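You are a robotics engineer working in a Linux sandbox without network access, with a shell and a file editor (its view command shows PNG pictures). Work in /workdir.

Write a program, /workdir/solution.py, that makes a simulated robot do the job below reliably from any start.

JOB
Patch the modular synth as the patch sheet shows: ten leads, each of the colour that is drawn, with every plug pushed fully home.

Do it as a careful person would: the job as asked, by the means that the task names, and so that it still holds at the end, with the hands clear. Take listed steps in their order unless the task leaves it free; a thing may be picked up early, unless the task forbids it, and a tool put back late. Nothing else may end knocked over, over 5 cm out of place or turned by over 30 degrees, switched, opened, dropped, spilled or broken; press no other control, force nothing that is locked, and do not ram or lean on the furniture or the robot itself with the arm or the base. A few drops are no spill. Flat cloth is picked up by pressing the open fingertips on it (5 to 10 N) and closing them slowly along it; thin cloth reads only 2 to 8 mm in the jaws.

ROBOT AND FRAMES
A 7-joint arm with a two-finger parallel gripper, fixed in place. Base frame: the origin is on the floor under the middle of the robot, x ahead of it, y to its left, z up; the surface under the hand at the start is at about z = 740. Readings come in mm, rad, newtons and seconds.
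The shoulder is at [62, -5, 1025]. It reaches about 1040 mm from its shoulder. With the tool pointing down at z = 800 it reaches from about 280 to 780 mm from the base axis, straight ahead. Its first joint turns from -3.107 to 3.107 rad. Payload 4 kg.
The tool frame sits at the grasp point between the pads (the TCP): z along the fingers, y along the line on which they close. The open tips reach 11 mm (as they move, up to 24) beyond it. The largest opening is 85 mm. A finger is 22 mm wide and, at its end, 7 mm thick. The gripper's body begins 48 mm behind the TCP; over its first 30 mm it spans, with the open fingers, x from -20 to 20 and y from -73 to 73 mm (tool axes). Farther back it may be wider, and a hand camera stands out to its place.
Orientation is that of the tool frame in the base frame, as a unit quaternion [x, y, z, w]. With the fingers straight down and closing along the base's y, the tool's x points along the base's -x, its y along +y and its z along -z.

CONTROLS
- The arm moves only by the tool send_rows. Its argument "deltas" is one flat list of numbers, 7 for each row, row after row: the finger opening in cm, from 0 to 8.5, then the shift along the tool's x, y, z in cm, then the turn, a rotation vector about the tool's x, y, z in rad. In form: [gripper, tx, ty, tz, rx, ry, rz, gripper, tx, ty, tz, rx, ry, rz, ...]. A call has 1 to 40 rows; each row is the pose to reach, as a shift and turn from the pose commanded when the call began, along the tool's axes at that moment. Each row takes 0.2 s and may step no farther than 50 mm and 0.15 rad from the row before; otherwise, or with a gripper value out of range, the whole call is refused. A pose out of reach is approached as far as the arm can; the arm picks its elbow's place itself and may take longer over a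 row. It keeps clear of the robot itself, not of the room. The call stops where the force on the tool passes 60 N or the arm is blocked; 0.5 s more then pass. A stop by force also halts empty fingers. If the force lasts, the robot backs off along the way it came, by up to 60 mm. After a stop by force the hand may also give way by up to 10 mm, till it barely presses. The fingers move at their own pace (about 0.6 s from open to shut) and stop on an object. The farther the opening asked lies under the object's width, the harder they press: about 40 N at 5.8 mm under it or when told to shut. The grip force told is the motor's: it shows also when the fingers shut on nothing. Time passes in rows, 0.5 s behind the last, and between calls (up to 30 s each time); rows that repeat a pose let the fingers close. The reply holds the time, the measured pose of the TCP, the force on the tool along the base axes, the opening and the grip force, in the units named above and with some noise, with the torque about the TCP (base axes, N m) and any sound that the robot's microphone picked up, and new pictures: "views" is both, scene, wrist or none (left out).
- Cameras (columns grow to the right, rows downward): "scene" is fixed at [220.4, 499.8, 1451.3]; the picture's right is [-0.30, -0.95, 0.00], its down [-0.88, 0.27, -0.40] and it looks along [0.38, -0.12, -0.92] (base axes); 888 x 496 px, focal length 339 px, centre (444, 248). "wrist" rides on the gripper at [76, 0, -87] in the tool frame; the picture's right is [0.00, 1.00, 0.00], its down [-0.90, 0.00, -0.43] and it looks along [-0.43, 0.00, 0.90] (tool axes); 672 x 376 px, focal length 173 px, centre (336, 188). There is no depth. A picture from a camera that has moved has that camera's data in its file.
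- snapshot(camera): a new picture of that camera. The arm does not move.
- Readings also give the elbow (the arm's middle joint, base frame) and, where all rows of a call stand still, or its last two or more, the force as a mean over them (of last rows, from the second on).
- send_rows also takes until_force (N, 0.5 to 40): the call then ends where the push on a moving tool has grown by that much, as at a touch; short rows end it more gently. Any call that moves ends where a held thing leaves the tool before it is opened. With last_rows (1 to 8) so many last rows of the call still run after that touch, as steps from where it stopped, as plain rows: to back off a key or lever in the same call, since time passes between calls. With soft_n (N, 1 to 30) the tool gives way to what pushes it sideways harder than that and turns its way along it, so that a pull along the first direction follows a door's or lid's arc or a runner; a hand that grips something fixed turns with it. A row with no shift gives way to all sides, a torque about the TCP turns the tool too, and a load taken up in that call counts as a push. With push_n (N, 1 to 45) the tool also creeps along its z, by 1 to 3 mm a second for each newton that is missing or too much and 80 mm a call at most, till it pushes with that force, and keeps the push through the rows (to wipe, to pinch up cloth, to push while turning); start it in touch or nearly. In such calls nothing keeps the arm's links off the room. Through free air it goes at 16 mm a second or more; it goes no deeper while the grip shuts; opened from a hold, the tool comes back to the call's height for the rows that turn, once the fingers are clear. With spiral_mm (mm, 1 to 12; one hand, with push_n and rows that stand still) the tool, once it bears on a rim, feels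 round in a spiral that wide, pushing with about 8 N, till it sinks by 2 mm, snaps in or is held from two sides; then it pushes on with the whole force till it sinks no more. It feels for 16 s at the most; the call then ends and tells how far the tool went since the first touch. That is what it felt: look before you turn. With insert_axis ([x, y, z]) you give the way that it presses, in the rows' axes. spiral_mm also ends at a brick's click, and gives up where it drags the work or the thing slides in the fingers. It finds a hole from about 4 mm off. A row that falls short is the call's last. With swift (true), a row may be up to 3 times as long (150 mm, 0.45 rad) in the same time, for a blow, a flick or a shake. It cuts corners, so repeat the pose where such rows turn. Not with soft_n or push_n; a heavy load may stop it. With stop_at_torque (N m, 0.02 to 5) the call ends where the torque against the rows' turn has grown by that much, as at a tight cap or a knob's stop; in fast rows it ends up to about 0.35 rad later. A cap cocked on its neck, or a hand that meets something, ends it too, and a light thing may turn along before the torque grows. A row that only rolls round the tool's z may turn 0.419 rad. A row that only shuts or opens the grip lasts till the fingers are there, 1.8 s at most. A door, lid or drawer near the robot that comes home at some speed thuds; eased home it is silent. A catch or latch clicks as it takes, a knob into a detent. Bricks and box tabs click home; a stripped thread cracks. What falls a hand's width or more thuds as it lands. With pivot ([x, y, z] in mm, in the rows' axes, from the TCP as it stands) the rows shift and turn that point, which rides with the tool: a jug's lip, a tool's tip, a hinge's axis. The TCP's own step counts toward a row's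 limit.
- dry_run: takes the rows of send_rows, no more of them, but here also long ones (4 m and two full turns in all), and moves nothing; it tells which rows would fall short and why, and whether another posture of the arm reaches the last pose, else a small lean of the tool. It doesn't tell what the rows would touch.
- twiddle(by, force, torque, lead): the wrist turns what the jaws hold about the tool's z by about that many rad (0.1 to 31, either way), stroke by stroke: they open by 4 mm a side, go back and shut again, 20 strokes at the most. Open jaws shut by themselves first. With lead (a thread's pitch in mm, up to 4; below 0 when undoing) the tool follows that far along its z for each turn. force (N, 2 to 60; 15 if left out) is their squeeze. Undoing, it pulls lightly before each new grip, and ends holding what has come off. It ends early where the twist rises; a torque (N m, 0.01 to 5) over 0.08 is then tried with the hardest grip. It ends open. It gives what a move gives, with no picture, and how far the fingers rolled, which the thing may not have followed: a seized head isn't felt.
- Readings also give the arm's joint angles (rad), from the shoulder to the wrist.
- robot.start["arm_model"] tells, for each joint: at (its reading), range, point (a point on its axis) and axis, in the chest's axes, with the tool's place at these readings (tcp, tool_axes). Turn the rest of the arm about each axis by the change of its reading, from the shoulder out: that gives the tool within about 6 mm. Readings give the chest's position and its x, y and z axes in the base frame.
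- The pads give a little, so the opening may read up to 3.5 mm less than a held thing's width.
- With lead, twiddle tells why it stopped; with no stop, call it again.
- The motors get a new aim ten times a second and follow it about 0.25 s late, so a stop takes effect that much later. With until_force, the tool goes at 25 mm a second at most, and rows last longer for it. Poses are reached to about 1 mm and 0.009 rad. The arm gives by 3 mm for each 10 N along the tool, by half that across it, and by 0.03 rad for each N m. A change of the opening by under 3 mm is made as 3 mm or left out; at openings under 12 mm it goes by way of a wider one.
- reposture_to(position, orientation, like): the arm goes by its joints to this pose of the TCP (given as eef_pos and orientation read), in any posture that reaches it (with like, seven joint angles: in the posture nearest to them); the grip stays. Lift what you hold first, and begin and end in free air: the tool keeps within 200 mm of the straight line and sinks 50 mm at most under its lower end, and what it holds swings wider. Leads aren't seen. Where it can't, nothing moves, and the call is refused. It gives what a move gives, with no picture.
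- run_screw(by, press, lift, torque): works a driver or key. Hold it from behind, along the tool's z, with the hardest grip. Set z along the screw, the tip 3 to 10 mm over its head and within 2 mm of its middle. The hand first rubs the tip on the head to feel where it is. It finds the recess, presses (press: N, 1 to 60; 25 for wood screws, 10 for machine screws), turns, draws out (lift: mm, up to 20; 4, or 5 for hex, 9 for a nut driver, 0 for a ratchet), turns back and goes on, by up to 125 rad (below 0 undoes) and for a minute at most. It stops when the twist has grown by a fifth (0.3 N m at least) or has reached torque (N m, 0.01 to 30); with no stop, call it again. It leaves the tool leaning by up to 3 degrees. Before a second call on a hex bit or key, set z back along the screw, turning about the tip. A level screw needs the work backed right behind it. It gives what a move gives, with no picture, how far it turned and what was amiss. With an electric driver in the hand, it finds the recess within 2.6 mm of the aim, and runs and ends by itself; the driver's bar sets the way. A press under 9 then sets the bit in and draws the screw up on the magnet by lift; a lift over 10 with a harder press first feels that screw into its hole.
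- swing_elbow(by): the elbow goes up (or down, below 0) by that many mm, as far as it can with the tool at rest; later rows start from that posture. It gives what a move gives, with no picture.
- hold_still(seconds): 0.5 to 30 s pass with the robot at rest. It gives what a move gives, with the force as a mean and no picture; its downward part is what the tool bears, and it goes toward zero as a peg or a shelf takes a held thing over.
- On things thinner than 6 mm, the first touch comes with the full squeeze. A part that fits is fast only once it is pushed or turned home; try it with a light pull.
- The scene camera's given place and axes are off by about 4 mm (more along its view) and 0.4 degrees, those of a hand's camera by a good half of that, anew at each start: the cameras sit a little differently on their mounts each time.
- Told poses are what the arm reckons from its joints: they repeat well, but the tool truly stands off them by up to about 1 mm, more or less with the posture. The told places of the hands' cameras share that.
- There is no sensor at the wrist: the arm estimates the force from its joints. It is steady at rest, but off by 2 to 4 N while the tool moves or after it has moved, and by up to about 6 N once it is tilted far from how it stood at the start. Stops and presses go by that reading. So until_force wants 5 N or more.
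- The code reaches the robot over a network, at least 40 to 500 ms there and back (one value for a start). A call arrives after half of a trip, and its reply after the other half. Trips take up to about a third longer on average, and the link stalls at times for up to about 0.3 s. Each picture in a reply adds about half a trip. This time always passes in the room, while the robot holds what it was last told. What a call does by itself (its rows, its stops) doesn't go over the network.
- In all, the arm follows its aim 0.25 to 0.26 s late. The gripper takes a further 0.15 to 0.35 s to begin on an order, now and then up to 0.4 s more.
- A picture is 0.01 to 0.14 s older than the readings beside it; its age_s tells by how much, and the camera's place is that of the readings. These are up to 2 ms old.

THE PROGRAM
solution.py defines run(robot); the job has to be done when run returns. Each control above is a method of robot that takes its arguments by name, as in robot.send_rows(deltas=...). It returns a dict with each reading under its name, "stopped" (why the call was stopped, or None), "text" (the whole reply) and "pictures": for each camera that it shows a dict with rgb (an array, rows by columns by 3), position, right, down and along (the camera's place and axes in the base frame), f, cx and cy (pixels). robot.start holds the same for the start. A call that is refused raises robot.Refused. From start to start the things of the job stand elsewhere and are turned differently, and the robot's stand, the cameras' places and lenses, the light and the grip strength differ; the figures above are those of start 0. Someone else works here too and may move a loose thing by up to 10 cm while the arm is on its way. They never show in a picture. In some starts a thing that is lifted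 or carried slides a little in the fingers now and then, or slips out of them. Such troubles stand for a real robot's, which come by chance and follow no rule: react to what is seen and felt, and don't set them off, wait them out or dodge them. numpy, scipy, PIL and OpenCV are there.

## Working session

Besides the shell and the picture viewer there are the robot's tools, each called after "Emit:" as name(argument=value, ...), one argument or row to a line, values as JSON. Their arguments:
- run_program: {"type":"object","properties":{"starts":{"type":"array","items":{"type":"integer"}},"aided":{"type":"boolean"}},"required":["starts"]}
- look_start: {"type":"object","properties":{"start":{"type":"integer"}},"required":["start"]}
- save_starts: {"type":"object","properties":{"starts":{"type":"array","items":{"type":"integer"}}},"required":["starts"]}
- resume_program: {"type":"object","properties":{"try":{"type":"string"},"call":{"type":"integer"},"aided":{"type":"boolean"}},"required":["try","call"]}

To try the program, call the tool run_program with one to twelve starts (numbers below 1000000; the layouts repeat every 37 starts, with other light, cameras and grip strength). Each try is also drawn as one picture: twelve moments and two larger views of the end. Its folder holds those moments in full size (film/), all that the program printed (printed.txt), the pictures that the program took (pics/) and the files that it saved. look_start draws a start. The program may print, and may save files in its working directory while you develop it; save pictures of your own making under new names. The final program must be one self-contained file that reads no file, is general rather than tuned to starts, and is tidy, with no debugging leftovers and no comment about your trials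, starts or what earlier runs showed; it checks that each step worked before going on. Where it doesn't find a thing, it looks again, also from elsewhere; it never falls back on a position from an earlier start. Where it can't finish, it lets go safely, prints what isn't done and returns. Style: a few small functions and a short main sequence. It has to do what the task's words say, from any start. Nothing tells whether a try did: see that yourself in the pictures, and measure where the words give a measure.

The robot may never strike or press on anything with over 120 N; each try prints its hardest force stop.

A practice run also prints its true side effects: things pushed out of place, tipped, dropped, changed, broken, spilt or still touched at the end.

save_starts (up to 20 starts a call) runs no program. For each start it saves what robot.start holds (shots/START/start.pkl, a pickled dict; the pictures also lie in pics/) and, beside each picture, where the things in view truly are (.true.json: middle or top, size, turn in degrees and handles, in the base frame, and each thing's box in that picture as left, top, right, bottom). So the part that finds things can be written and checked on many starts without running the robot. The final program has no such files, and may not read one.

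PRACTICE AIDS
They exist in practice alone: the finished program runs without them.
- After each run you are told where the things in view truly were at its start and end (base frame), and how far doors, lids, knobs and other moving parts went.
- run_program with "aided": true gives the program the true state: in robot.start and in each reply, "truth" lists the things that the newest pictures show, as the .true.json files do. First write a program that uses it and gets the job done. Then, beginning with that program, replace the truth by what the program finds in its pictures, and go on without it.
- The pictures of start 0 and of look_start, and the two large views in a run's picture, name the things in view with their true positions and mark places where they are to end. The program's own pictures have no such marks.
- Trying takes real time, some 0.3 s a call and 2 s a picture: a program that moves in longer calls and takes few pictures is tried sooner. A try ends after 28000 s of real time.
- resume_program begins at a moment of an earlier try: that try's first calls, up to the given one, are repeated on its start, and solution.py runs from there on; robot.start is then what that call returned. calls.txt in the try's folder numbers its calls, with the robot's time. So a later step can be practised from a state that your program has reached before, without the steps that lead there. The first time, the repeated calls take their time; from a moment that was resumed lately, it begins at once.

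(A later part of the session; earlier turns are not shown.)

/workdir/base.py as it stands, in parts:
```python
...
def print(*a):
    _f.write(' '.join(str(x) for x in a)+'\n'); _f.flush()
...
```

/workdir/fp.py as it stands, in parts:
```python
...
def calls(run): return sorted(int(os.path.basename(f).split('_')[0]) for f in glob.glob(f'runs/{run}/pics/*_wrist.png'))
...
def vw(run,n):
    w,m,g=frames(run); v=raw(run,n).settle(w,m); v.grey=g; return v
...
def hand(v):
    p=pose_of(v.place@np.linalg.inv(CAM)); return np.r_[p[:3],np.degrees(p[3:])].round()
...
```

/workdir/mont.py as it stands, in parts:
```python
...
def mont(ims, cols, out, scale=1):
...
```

```bash
cd /workdir; ls runs | tail -15; cat fp.py; cat build.py; ls runs/039_start210 | head; wc -l src/*
```

```text
036_start33
036_start34
036_start35
036_start36
038_start34
039_start188
039_start194
039_start199
039_start204
039_start210
039_start212
039_start214
039_start216
039_start219
039_start221
from cordlib import *
import json,os,re
def calls(run): return sorted(int(os.path.basename(f).split('_')[0]) for f in glob.glob(f'runs/{run}/pics/*_wrist.png'))
def raw(run,n,cam='wrist'):
    j=json.load(open(f'runs/{run}/pics/{n:03d}_{cam}.json')); j=dict(j); j['rgb']=cv2.imread(f'runs/{run}/pics/{n:03d}_{cam}.png')[...,2::-1].copy(); return View(j)
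def frames(run):
    f=f'runs/{run}/frames.pkl'
    if not os.path.exists(f):
        cs=calls(run); work=spot_synth([raw(run,1,'scene'),raw(run,2)]); vs=[raw(run,n).settle(work,np.eye(4)) for n in cs[2:8]]
        work,mount=fit_synth(vs,JACKS,work@align_jacks(vs,JACKS),np.eye(4),1.0)
        table=np.mgrid[-200:-40:5,-200:200:5,0:1].reshape(3,-1).T; v=vs[3].settle(work,mount)
        pickle.dump((work,mount,np.median(v.sample(v.rgb,table),0)),open(f,'wb'))
    return pickle.load(open(f,'rb'))
def vw(run,n):
    w,m,g=frames(run); v=raw(run,n).settle(w,m); v.grey=g; return v
CAM=rigid(np.array([[0,1,0],[-.902,0,-.431],[-.431,0,.902]]).T,(76,0,-87))
def hand(v):
    p=pose_of(v.place@np.linalg.inv(CAM)); return np.r_[p[:3],np.degrees(p[3:])].round()
def sheet(run,ns,cols,s,crop=None):
    ims=[]
    for n in ns:
        v=vw(run,n); im=v.rgb[...,::-1].copy()
        if crop: im=im[crop[1]:crop[3],crop[0]:crop[2]].copy()
        cv2.putText(im,f'{n} '+' '.join(str(int(x)) for x in hand(v)),(4,14),0,.45,(255,0,255),1); ims.append(im)
    mont(ims,cols,'v/a.png',s)
if __name__=='__main__':
    run=sys.argv[1]; a,b=int(sys.argv[2]),int(sys.argv[3])
    for n in calls(run):
        if a<=n<=b:
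            h=hand(vw(run,n))
            print(n,'.' if abs(h[2]-215)<4 else h,end=' ' if abs(h[2]-215)<4 else '\n')
import os,sys,glob,re
def source(dev=True,main=None):
    fs=sorted(glob.glob('/workdir/src/*.py'))
    s=''.join(open(f).read() for f in fs)
    if not dev:
        return ''.join(l for l in s.splitlines(True) if '#DEV' not in l)
    s+='\n'+(open(main).read() if main else '')
    return s
if __name__=='__main__':
    if sys.argv[1]=='final': s=source(False)
    else: s=f'_RESUME={os.environ.get("RESUME")!r}\n'+open('dev_head.py').read()+source(True,sys.argv[2] if len(sys.argv)>2 else None)+'\n_run=run\ndef run(robot):\n    import traceback\n    try: _run(Rec(robot))\n    except Exception: log(traceback.format_exc()); print("CRASH")\n'
    compile(s,'s','exec'); open('solution.py','w').write(s)
calls.txt
film
film.png
pics
printed.txt
solution.py
   66 src/10_head.py
  116 src/20_geo.py
  188 src/30_arm.py
   96 src/40_synth.py
  121 src/50_plugs.py
   90 src/55_cords.py
   61 src/57_sheet.py
  310 src/60_plan.py
  276 src/70_moves.py
  242 src/80_job.py
 1566 total
```

```bash
cd /workdir; python3 build.py dev; for r in 188 194 199 204 210 212 214 216 219; do echo == $r; cat runs/039_start$r/printed.txt | tail -5; ls runs/039_start$r/pics | tail -3; ls runs/039_start$r/film | tail -3; done
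```

```text
== 188
992_wrist.png
994_wrist.json
994_wrist.png
09_2398s.png
10_2813s.png
11_3184s.png
== 194
986_wrist.png
993_wrist.json
993_wrist.png
09_1907s.png
10_2230s.png
11_2601s.png
== 199
996_wrist.png
998_wrist.json
998_wrist.png
09_2337s.png
10_2733s.png
11_3106s.png
== 204
982_wrist.png
984_wrist.json
984_wrist.png
09_2649s.png
10_3266s.png
11_3697s.png
== 210
987_wrist.png
999_wrist.json
999_wrist.png
09_2602s.png
10_3038s.png
11_3382s.png
== 212
994_wrist.png
996_wrist.json
996_wrist.png
09_2232s.png
10_2476s.png
11_2807s.png
== 214
995_wrist.png
997_wrist.json
997_wrist.png
09_2236s.png
10_2481s.png
11_2889s.png
== 216
981_wrist.png
989_wrist.json
989_wrist.png
09_2779s.png
10_3250s.png
11_3624s.png
== 219
985_wrist.png
992_wrist.json
992_wrist.png
09_2789s.png
10_3272s.png
11_3633s.png
```

View /workdir/runs/039_start210/film.png

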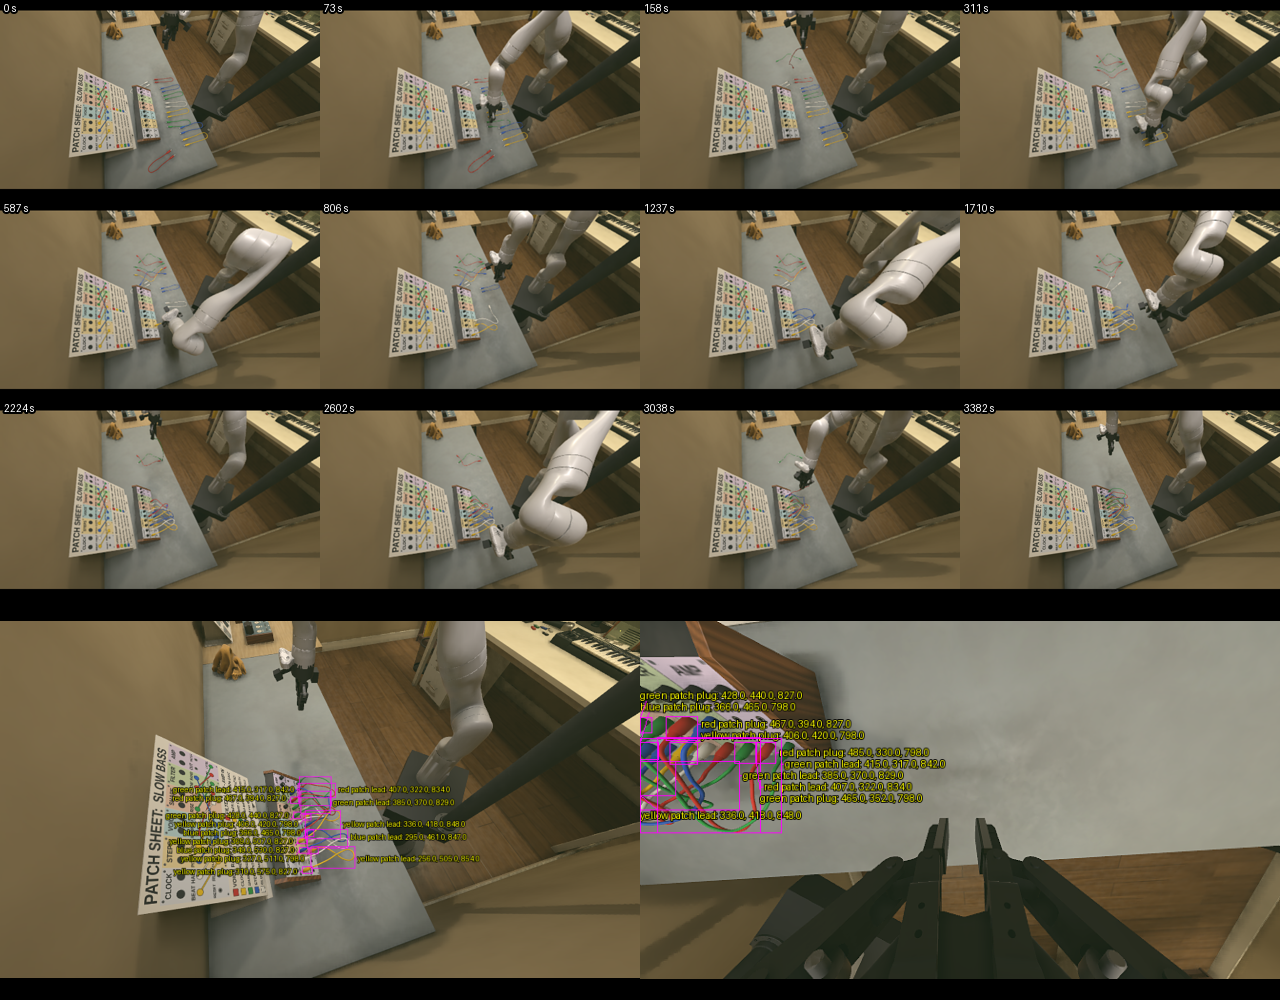

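```bash
cd /workdir; cat > t80.py <<'E'
from fp import *
for r in sys.argv[1:]:
    cs=calls(r)[-12:]
    print(r,[(n,tuple(int(x) for x in hand(vw(r,n)))) for n in cs])
E
python3 t80.py 039_start210 039_start188 2>&1 | tail; sed -n 1,242p src/80_job.py
```

```text
fit [ 0.64  0.54 -0.   -0.   -1.6  -1.62 -3.   -0.   -0.    0.  ] 113 0.09
039_start210 [(1402, (-186, 121, 217, 0, 0, 8)), (1404, (-86, 251, 217, 0, 0, 8)), (1409, (-200, -190, 97, 126, 0, 27)), (1411, (-173, -170, 91, 126, 23, 27)), (1413, (-227, -210, 90, 126, -23, 27)), (1421, (-199, -196, 92, 124, 0, 32)), (1433, (-87, 251, 216, 0, 0, 8)), (1435, (-187, 121, 216, 0, 0, 8)), (1438, (-117, 1, 216, 0, 0, 8)), (1440, (-188, -119, 216, 0, 0, 8)), (1442, (-108, -259, 216, 0, 0, 8)), (1444, (-69, -419, 216, 0, 0, 8))]
fit [ 3.36  0.79 -0.19  0.   -1.11 -1.24 -6.87  0.01  0.   -0.  ] 107 0.08
039_start188 [(1438, (-67, -419, 218, 0, 0, 9)), (1440, (-25, -447, 219, 0, 0, 30)), (1444, (-170, -3, 87, -103, 0, 42)), (1446, (-201, 5, 82, -103, 23, 41)), (1448, (-153, -7, 84, -103, -13, 41)), (1456, (-167, -11, 91, -112, 0, 36)), (1468, (-87, 252, 219, 0, 0, 9)), (1470, (-187, 122, 218, 0, 0, 9)), (1472, (-116, 1, 220, 0, 0, 9)), (1474, (-186, -118, 221, 0, 0, 9)), (1476, (-106, -259, 220, 0, 0, 9)), (1478, (-66, -418, 220, 0, 0, 9))]


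# ---------------------------------------------------------------- the job

def lies_aside(plug):
    """Whether a plug's lead is in the lanes or beside the synth on the right, where it is in no other's way."""
    return plug[1] < (-190 if plug[0] > 80 * np.cos(plug[3]) else -345)


class Job:
    """What is known of the patch and its leads: the jacks filled, and the latest views of the table."""

    def __init__(self, arm, patch):
        self.arm, self.patch, self.lanes, self.dice = arm, patch, list(LANES), np.random.default_rng(0)
        self.colours = {jack: colour for colour, lower, upper in patch for jack in ((LOWER, lower), (UPPER, upper))}
        self.mates = {jack: mate for _, lower, upper in patch for jack, mate in itertools.permutations([(LOWER, lower), (UPPER, upper)])}
        self.filled, self.seats, self.views, self.cords, self.buried, self.tether = set(), {}, [], {}, {}, None

    def look_round(self, places):
        arm = self.arm
        for k, (roll, tilt) in enumerate(WRIGGLES):
            with contextlib.suppress(Trouble):
                straighten(arm)
                route = sorted(places, key=lambda place: place[1], reverse=bool(arm.pose[1] > -90 or k % 2))
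                self.views = look_from(arm, [pose_deg(x, y, HIGH, 0, tilt) for x, y, tilt in route])
                if self.views:
                    arm.wary = False
                    return
            log("WRIGGLE")  #DEV
            wriggle(arm, roll, tilt)
        raise Trouble("the hand does not come free to survey the table")

    def follow_synth(self):
        """Moves the work frame along if the synth has been shifted."""
        arm, empty = self.arm, sorted(set(JACKS) - self.filled)
        frames = fit_synth(self.views, empty, arm.work, arm.mount, 0.01)
        rough = None if frames else spot_synth(self.views)
        if rough is not None:
            log("RELOCATE")  #DEV
            rough = rough @ align_jacks([view.settle(rough, arm.mount) for view in self.views], empty)
            frames = fit_synth(self.views, empty, rough, arm.mount, 0.01)
        ends = np.outer((-1, 1), 165 * ACROSS)
        if frames and np.abs(apply(frames[0], ends) - apply(arm.work, ends)).max() > 1.5:
            log("SHIFTED", (apply(frames[0], ends) - apply(arm.work, ends)).ravel())  #DEV
            arm.work = frames[0]
        self.views = [view.settle(arm.work, arm.mount) for view in self.views]

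    def survey(self, spare=()):
        """Looks along the whole table, checks that the plugs are still in their jacks and maps the cords in the air."""
        arm = self.arm
        self.look_round([*LOOKOUTS, *spare])
        self.follow_synth()
        doubts = sorted(((emptiness(self.views, jack, self.colours[jack]), jack) for jack in self.filled), reverse=True)
        if doubts and (doubts[0][0] > 0.3 or arm.heard("pop")): log("EMPTY", [(round(d, 2), j) for d, j in doubts[:3]])  #DEV
        self.filled -= {jack for k, (doubt, jack) in enumerate(doubts) if doubt > (0 if k < arm.heard("pop") else 0.85)}
        arm.sounds.clear()
        lengths = {jack: LEAD_LENGTH // (1 + (self.mates[jack] in self.filled)) for jack in self.filled}
        self.cords = {jack: trace_cord(self.views, self.colours[jack], jack_at(jack, (24, 30)), lengths[jack]) for jack in lengths}
        self.mind(self.filled)
        keep(self)  #DEV

    def mind(self, jacks):
        """Has the arm keep clear of the plugs in these jacks and of their cords."""
        self.arm.cords = obstacles([point for jack in jacks for point in self.cords[jack]])
        self.arm.plugs = obstacles([jack_at(jack, out) for jack in jacks for out in (8, 22)])

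    def loose(self, colour):
        """The best candidates for the plugs of a colour that are in no jack."""
        plugs = [plug for plug in find_plugs(self.views, colour) if plug[1] < 380 and -300 < plug[0] < (300 if plug[1] < -280 else 170)]
        log("loose", colour, *[p[[0, 1, 2, 3, 5]].round(2) for p in plugs])  #DEV
        count = sum(self.colours[jack] == colour for jack in self.colours if jack not in self.filled)
        return [plug for plug in plugs[:count] if plug[5] > 0.55 * plugs[0][5]]

    def other_end(self, mate):
        """Where the lead from a filled jack can be taken: its loose plug, or else the last part of its cord.

        A cord that comes back to its jack may have been traced either way round.
        """
        def failures(cord):
            return sum(np.linalg.norm(cord[-20:] - place, axis=1).min() < 15 for place in self.arm.shunned)

        own, colour = self.cords[mate], self.colours[mate]
        self.arm.cords = obstacles([point for cord in self.cords.values() for point in (cord[:-22] if cord is own else cord)])
        ways = [own, own[::-1]] if np.linalg.norm(own[-1] - own[0]) < 45 else [own]
        log("end", own[-1])  #DEV
        return plug_of(self.views, colour, own, self.loose(colour)) + stretches(min(ways, key=failures))

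    def handles(self, colour, plugs, tries):
        """Where a loose lead can be taken: at the plugs and, after some tries or past a crossing, by the cord of the leftmost two."""
        hard = [plug for plug in sorted(plugs, key=lambda plug: plug[1])[-2:] if tries > 1 or crossed(self.views, plug) > 0.4]
        return plugs + [place for plug in hard for place in stretches(cord_of(self.views, colour, plug, 150)[::-1])]

    def uppermost(self, colour, tries):
        """The loose plugs of a colour, at first without those of a lead that was parked under others."""
        plugs = self.loose(colour)
        for place in self.buried.get(colour, []) if len(plugs) > 2 and tries < 4 else []:
            gaps = [np.linalg.norm(plug[:3] - place[:3]) for plug in plugs]
            plugs = [plug for plug, gap in zip(plugs, gaps) if gap > min(*gaps, 30)]
        return plugs

    def park(self, colour, plugs, tries):
        """Carries a lead to a free lane on the right."""
        arm = self.arm
        self.buried[colour] = [plug for plug in self.loose(colour) if lies_aside(plug)]
        plug = pick(arm, colour, self.handles(colour, plugs, tries), self.views)
        self.lanes.remove(ferry(arm, self.lanes, 0 if plug[5] else OVERHANG))

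    def shake_out(self, colour):
        """Takes a lead whose plugs are not made out by its cord, and lays it out afresh."""
        pick(self.arm, colour, stray_stretches(self.views, colour), self.views)
        ferry(self.arm, LANES[::-1], OVERHANG)

    def take_other_end(self, mate, urge):
        """Takes the free end of the lead in a filled jack, and notes how far it may be carried."""
        self.tether = np.r_[jack_at(mate, 30), TAUT_SPAN]
        plug = pick(self.arm, self.colours[mate], self.other_end(mate), self.views, urge, self.tether)
        self.tether[3] -= 70 * (not plug[5])

    def take_loose_end(self, colour, tries):
        """Takes a loose lead, and returns the directions in which other plugs of its colour lay close by."""
        plugs = self.uppermost(colour, tries)
        plug = pick(self.arm, colour, self.handles(colour, plugs, tries), self.views, URGES[tries])
        if plug[1] < LANES[-1]:
            peel(self.arm)
        return [unit((other - plug)[:2]) for other in plugs if 10 < np.linalg.norm((other - plug)[:2]) < 80]

    def lay_down(self, **wishes):
        """Lays the held plug on a free spot."""
        put_down(self.arm, plan_laying(self.arm, self.views, self.tether, **wishes), self.tether)

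    def lies_open(self, jack):
        """Whether the free end of the lead in a jack lies far out to the right, where no later lead will loop over it."""
        ends = plug_of(self.views, self.colours[jack], self.cords[jack], self.loose(self.colours[jack])) + [self.cords[jack][-1]]
        away = ends[0][:2] - jack_at(jack)[:2]
        return away[1] < -75 and np.linalg.norm(away) > 170

    def stretch_out(self, jack):
        """Lays the free end of a lead that has to wait for its second jack out in the open."""
        self.take_other_end(jack, 0)
        self.lay_down(bounds=(-170, jack_at(jack)[1] - 115))

    def plug_in(self, jack, tries):
        """Puts a plug into the jack, or lays it down so that it can be taken as the jack needs it."""
        arm, colour, mate = self.arm, self.colours[jack], self.mates[jack]
        self.tether, twins = None, []
        if mate in self.filled:
            self.take_other_end(mate, URGES[tries] + 12)
        elif tries and not self.loose(colour):
            return self.shake_out(colour)
        else:
            twins = self.take_loose_end(colour, tries)
        if not (fit_for_jack(arm) and check_hold(arm, colour) and fit_for_jack(arm)):
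            log("regrasp", arm.held[0], arm.width)  #DEV
            return self.lay_down(twins=twins)
        turn, path = plan_carry(arm, arm.held, jack, self.tether)
        arm.go(*path, step=30)
        grip = turn, tip_of(arm.held)
        push_home(arm, grip, jack, feel_for_jack(arm, grip, jack))
        self.filled.add(jack)
        self.seats[jack] = arm.pose
        draw_off(arm)

    def unplug(self, jack):
        """Takes a lead whose other end cannot be got at out again, and lays it in the open."""
        self.tether = None
        self.mind(self.filled - {jack})
        pull_out(self.arm, jack, self.seats[jack])
        ferry(self.arm, LANES[::-1])

    def let_go(self):
        """Gets the hand empty after a step that went wrong."""
        arm = self.arm
        with contextlib.suppress(Trouble):
            if arm.held and arm.pose[2] > 50 and synth_gap(apply(arm.hand, (0, 0, 20))) < 40:
                arm.go(shifted(arm.pose, 30 * NORMAL))
            if arm.held and arm.width > (8 if arm.wary else 1.2):
                self.lay_down()
        arm.grip(OPEN)
        arm.held = None

    def attempt(self, step, *arguments):
        """Tries a step and looks at what has come of it, after a setback also from fresh places. False for a setback."""
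        log("STEP", *((self.colours[arguments[0]], arguments[0]) if step != self.park else (arguments[0], (2, len(self.lanes)))), self.arm.q); checkpoint(self)  #DEV
        try:
            step(*arguments)
        except Trouble:
            log("TROUBLE", __import__("sys").exc_info()[1])  #DEV
            self.let_go()
            self.survey(SPARE_LOOKOUTS + self.dice.uniform(-1, 1, np.shape(SPARE_LOOKOUTS)) * (45, 45, 0))
            return False
        self.survey()
        return True

    def clear_the_way(self):
        """Parks the leads that are in the way of the first three: the last needed first, so that it lies lowest."""
        for k in range(LEADS - 1, 2, -1):
            colour, free = self.patch[k][0], len(self.lanes)
            staying = 2 * sum(other == colour for other, _, _ in self.patch[:k])
            for tries in range(4):
                plugs = sorted((plug for plug in self.loose(colour) if not lies_aside(plug)), key=lambda plug: plug[1])[staying:]
                if plugs:
                    self.attempt(self.park, colour, plugs, tries)
                if not plugs or len(self.lanes) < free:
                    break

    def missing(self):
        """The jacks still to fill, lead by lead from the left; an upper jack waits for the lead in the jack below it."""
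        turns = {jack: (max(jack[1], self.mates[jack][1] if jack[0] == UPPER else 0), jack[0], jack[1]) for jack in self.colours}
        return sorted(set(turns) - self.filled, key=turns.get)

    def fill_jacks(self):
        tries, setbacks = dict.fromkeys(self.colours, 0), 0
        while self.missing():
            jack = self.missing()[0]
            if tries[jack] == len(URGES):
                raise Trouble("too many tries at one jack")
            setbacks = 0 if self.attempt(self.plug_in, jack, tries[jack]) else setbacks + 1
            tries[jack] += 1
            if setbacks in (4, 8, 12) and self.mates[jack] in self.filled:
                self.attempt(self.unplug, self.mates[jack])
            for _ in range(3):
                if jack in self.filled and self.mates[jack] in self.missing()[1:] and not self.lies_open(jack):
                    self.attempt(self.stretch_out, jack)


def run(robot):
    arm, job = Arm(robot), None
    try:
        if _RES: job = Job(arm, PATCH); resumed(job); return job.fill_jacks()  #DEV
        locate_synth(arm)
        job = Job(arm, read_patch(arm))
        if job.patch != PATCH: log("TROUBLE", "WRONG PATCH", job.patch)  #DEV
        job.survey()
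        job.clear_the_way()
        job.fill_jacks()
        log("DONE")  #DEV
    except (Trouble, robot.Refused) as trouble:
        log("TROUBLE", "final", trouble)  #DEV
        if job:
            job.let_go()
        print(f"Not done ({trouble}); jacks (row, column) still empty: {job.missing() if job else 'all'}")
PATCH = [("yellow", 2, 0), ("white", 3, 1), ("blue", 4, 2), ("blue", 5, 9), ("yellow", 6, 3), ("white", 7, 5), ("red", 8, 4), ("green", 9, 6), ("red", 10, 8), ("green", 11, 7)]  #DEV
```

```bash
cd /workdir; cat > t81.py <<'E'
from fp import *
# end states: the last near-central view of each try, warped onto the panel's plug heads
rs=sys.argv[1:]; ims=[]
for r in rs:
    cs=calls(r)[-14:]
    vs=[(n,vw(r,n)) for n in cs]
    n,v=[(n,v) for n,v in vs if abs(hand(v)[1])<12 and hand(v)[2]>200][-1]
    im=v.rgb[...,::-1].copy()
    im=cv2.resize(im[60:290,190:490],None,fx=2.1,fy=2.1,interpolation=cv2.INTER_CUBIC)
    cv2.putText(im,f'{r} {n}',(4,18),0,.6,(255,0,255),2); ims.append(im)
mont(ims,3,'v/a.png',1)
E
python3 t81.py 039_start{188,194,199,204,210,212,214,216,219} 2>&1 | grep -v fit
```

```text
(no output)
```

View /workdir/v/a.png

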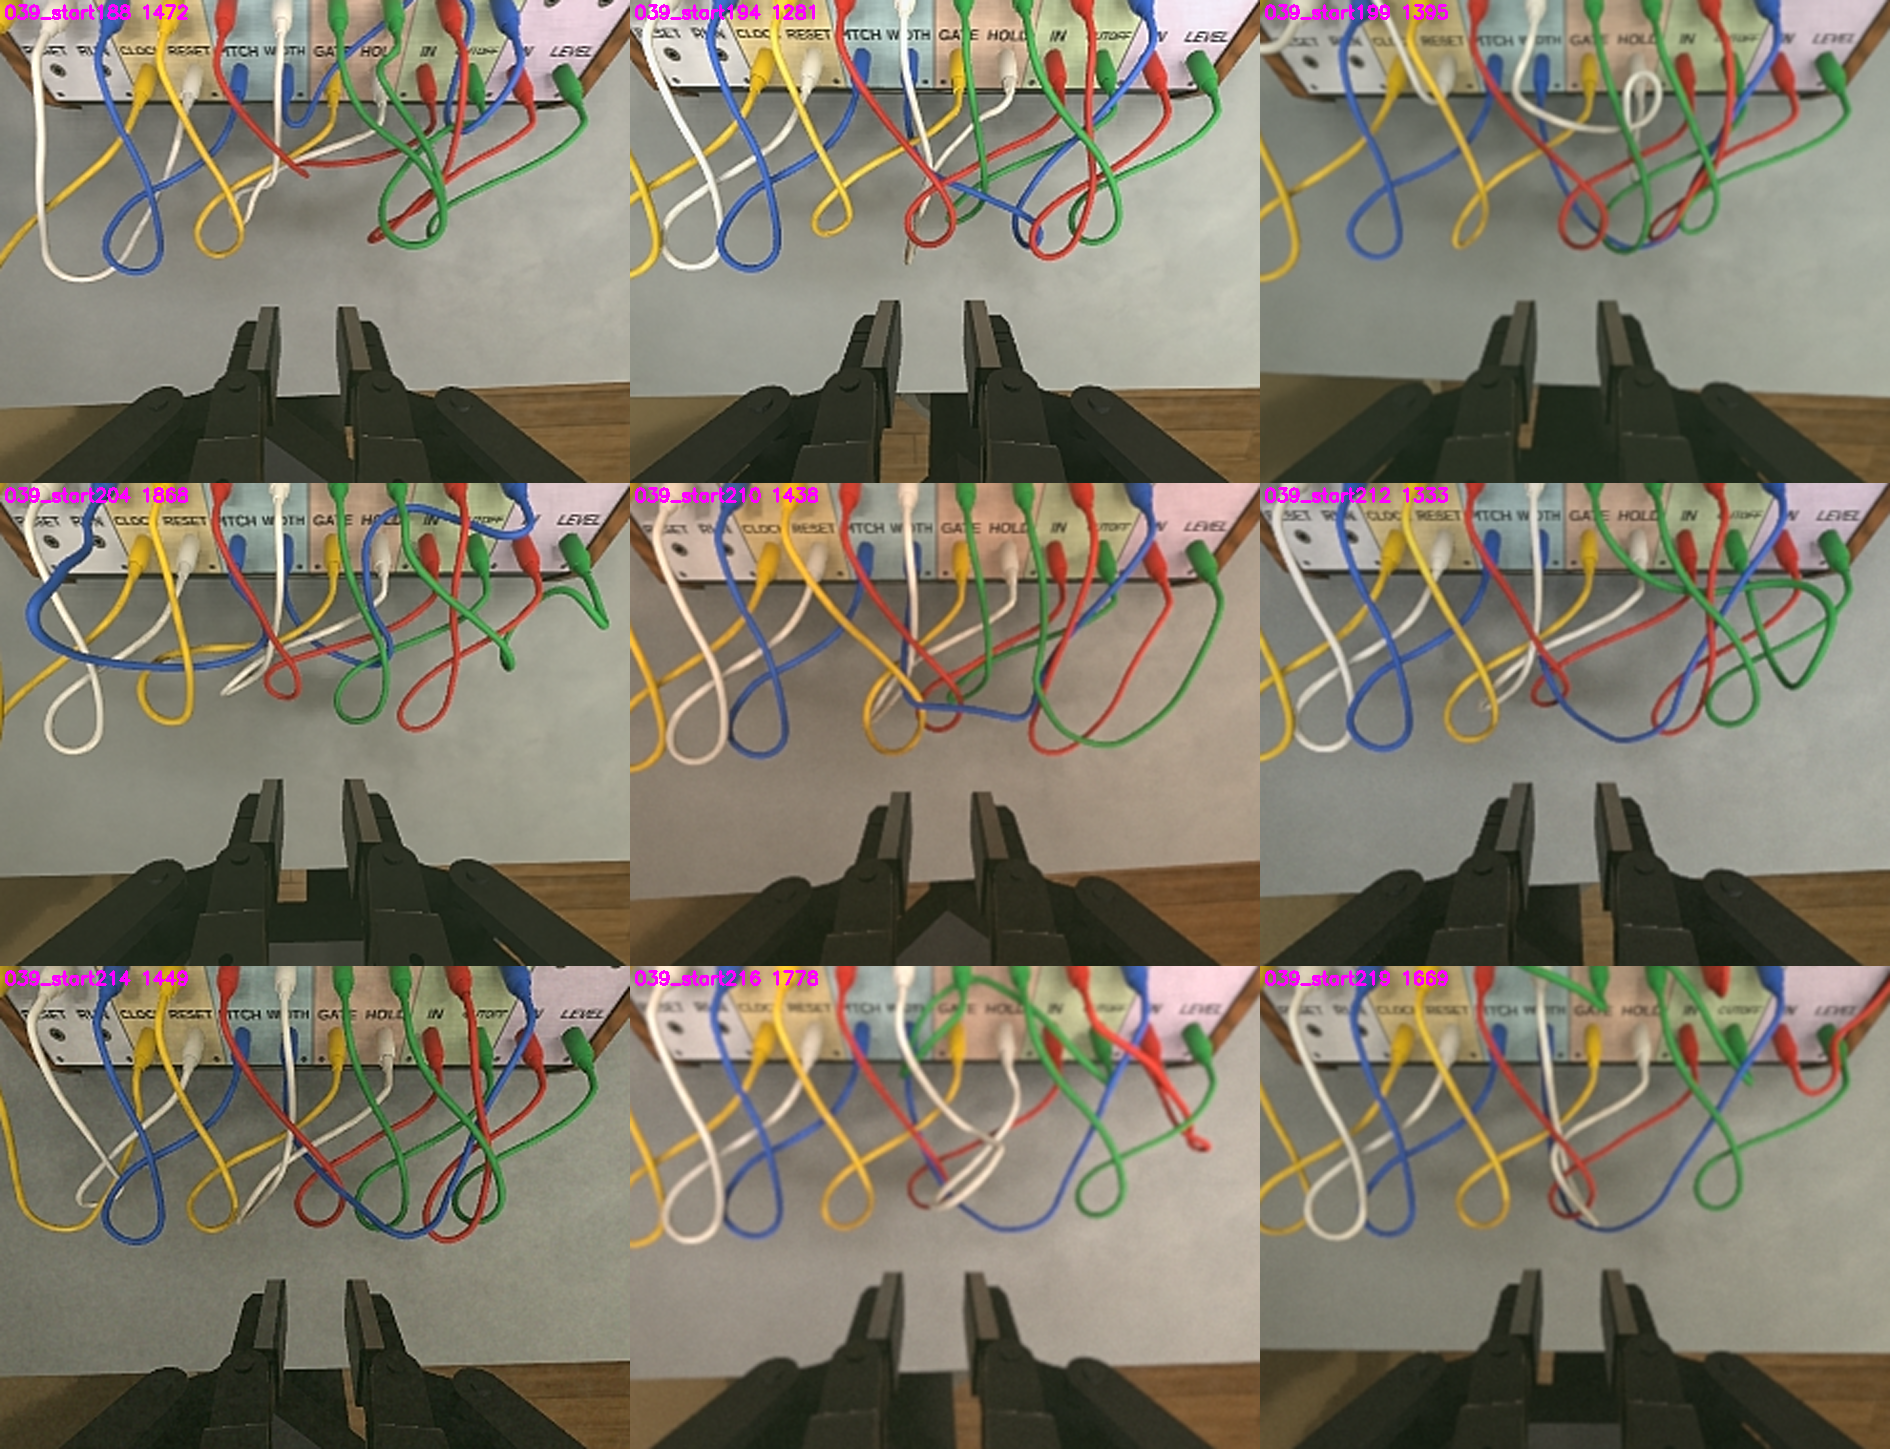

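```bash
cd /workdir; sed -i 's/im\[60:290,190:490\],None,fx=2.1,fy=2.1/im[20:215,130:510],None,fx=1.7,fy=1.7/' t81.py; python3 t81.py 039_start{188,194,199,204,210,212,214,216,219} 2>&1 | grep -v fit
```

```text
(no output)
```

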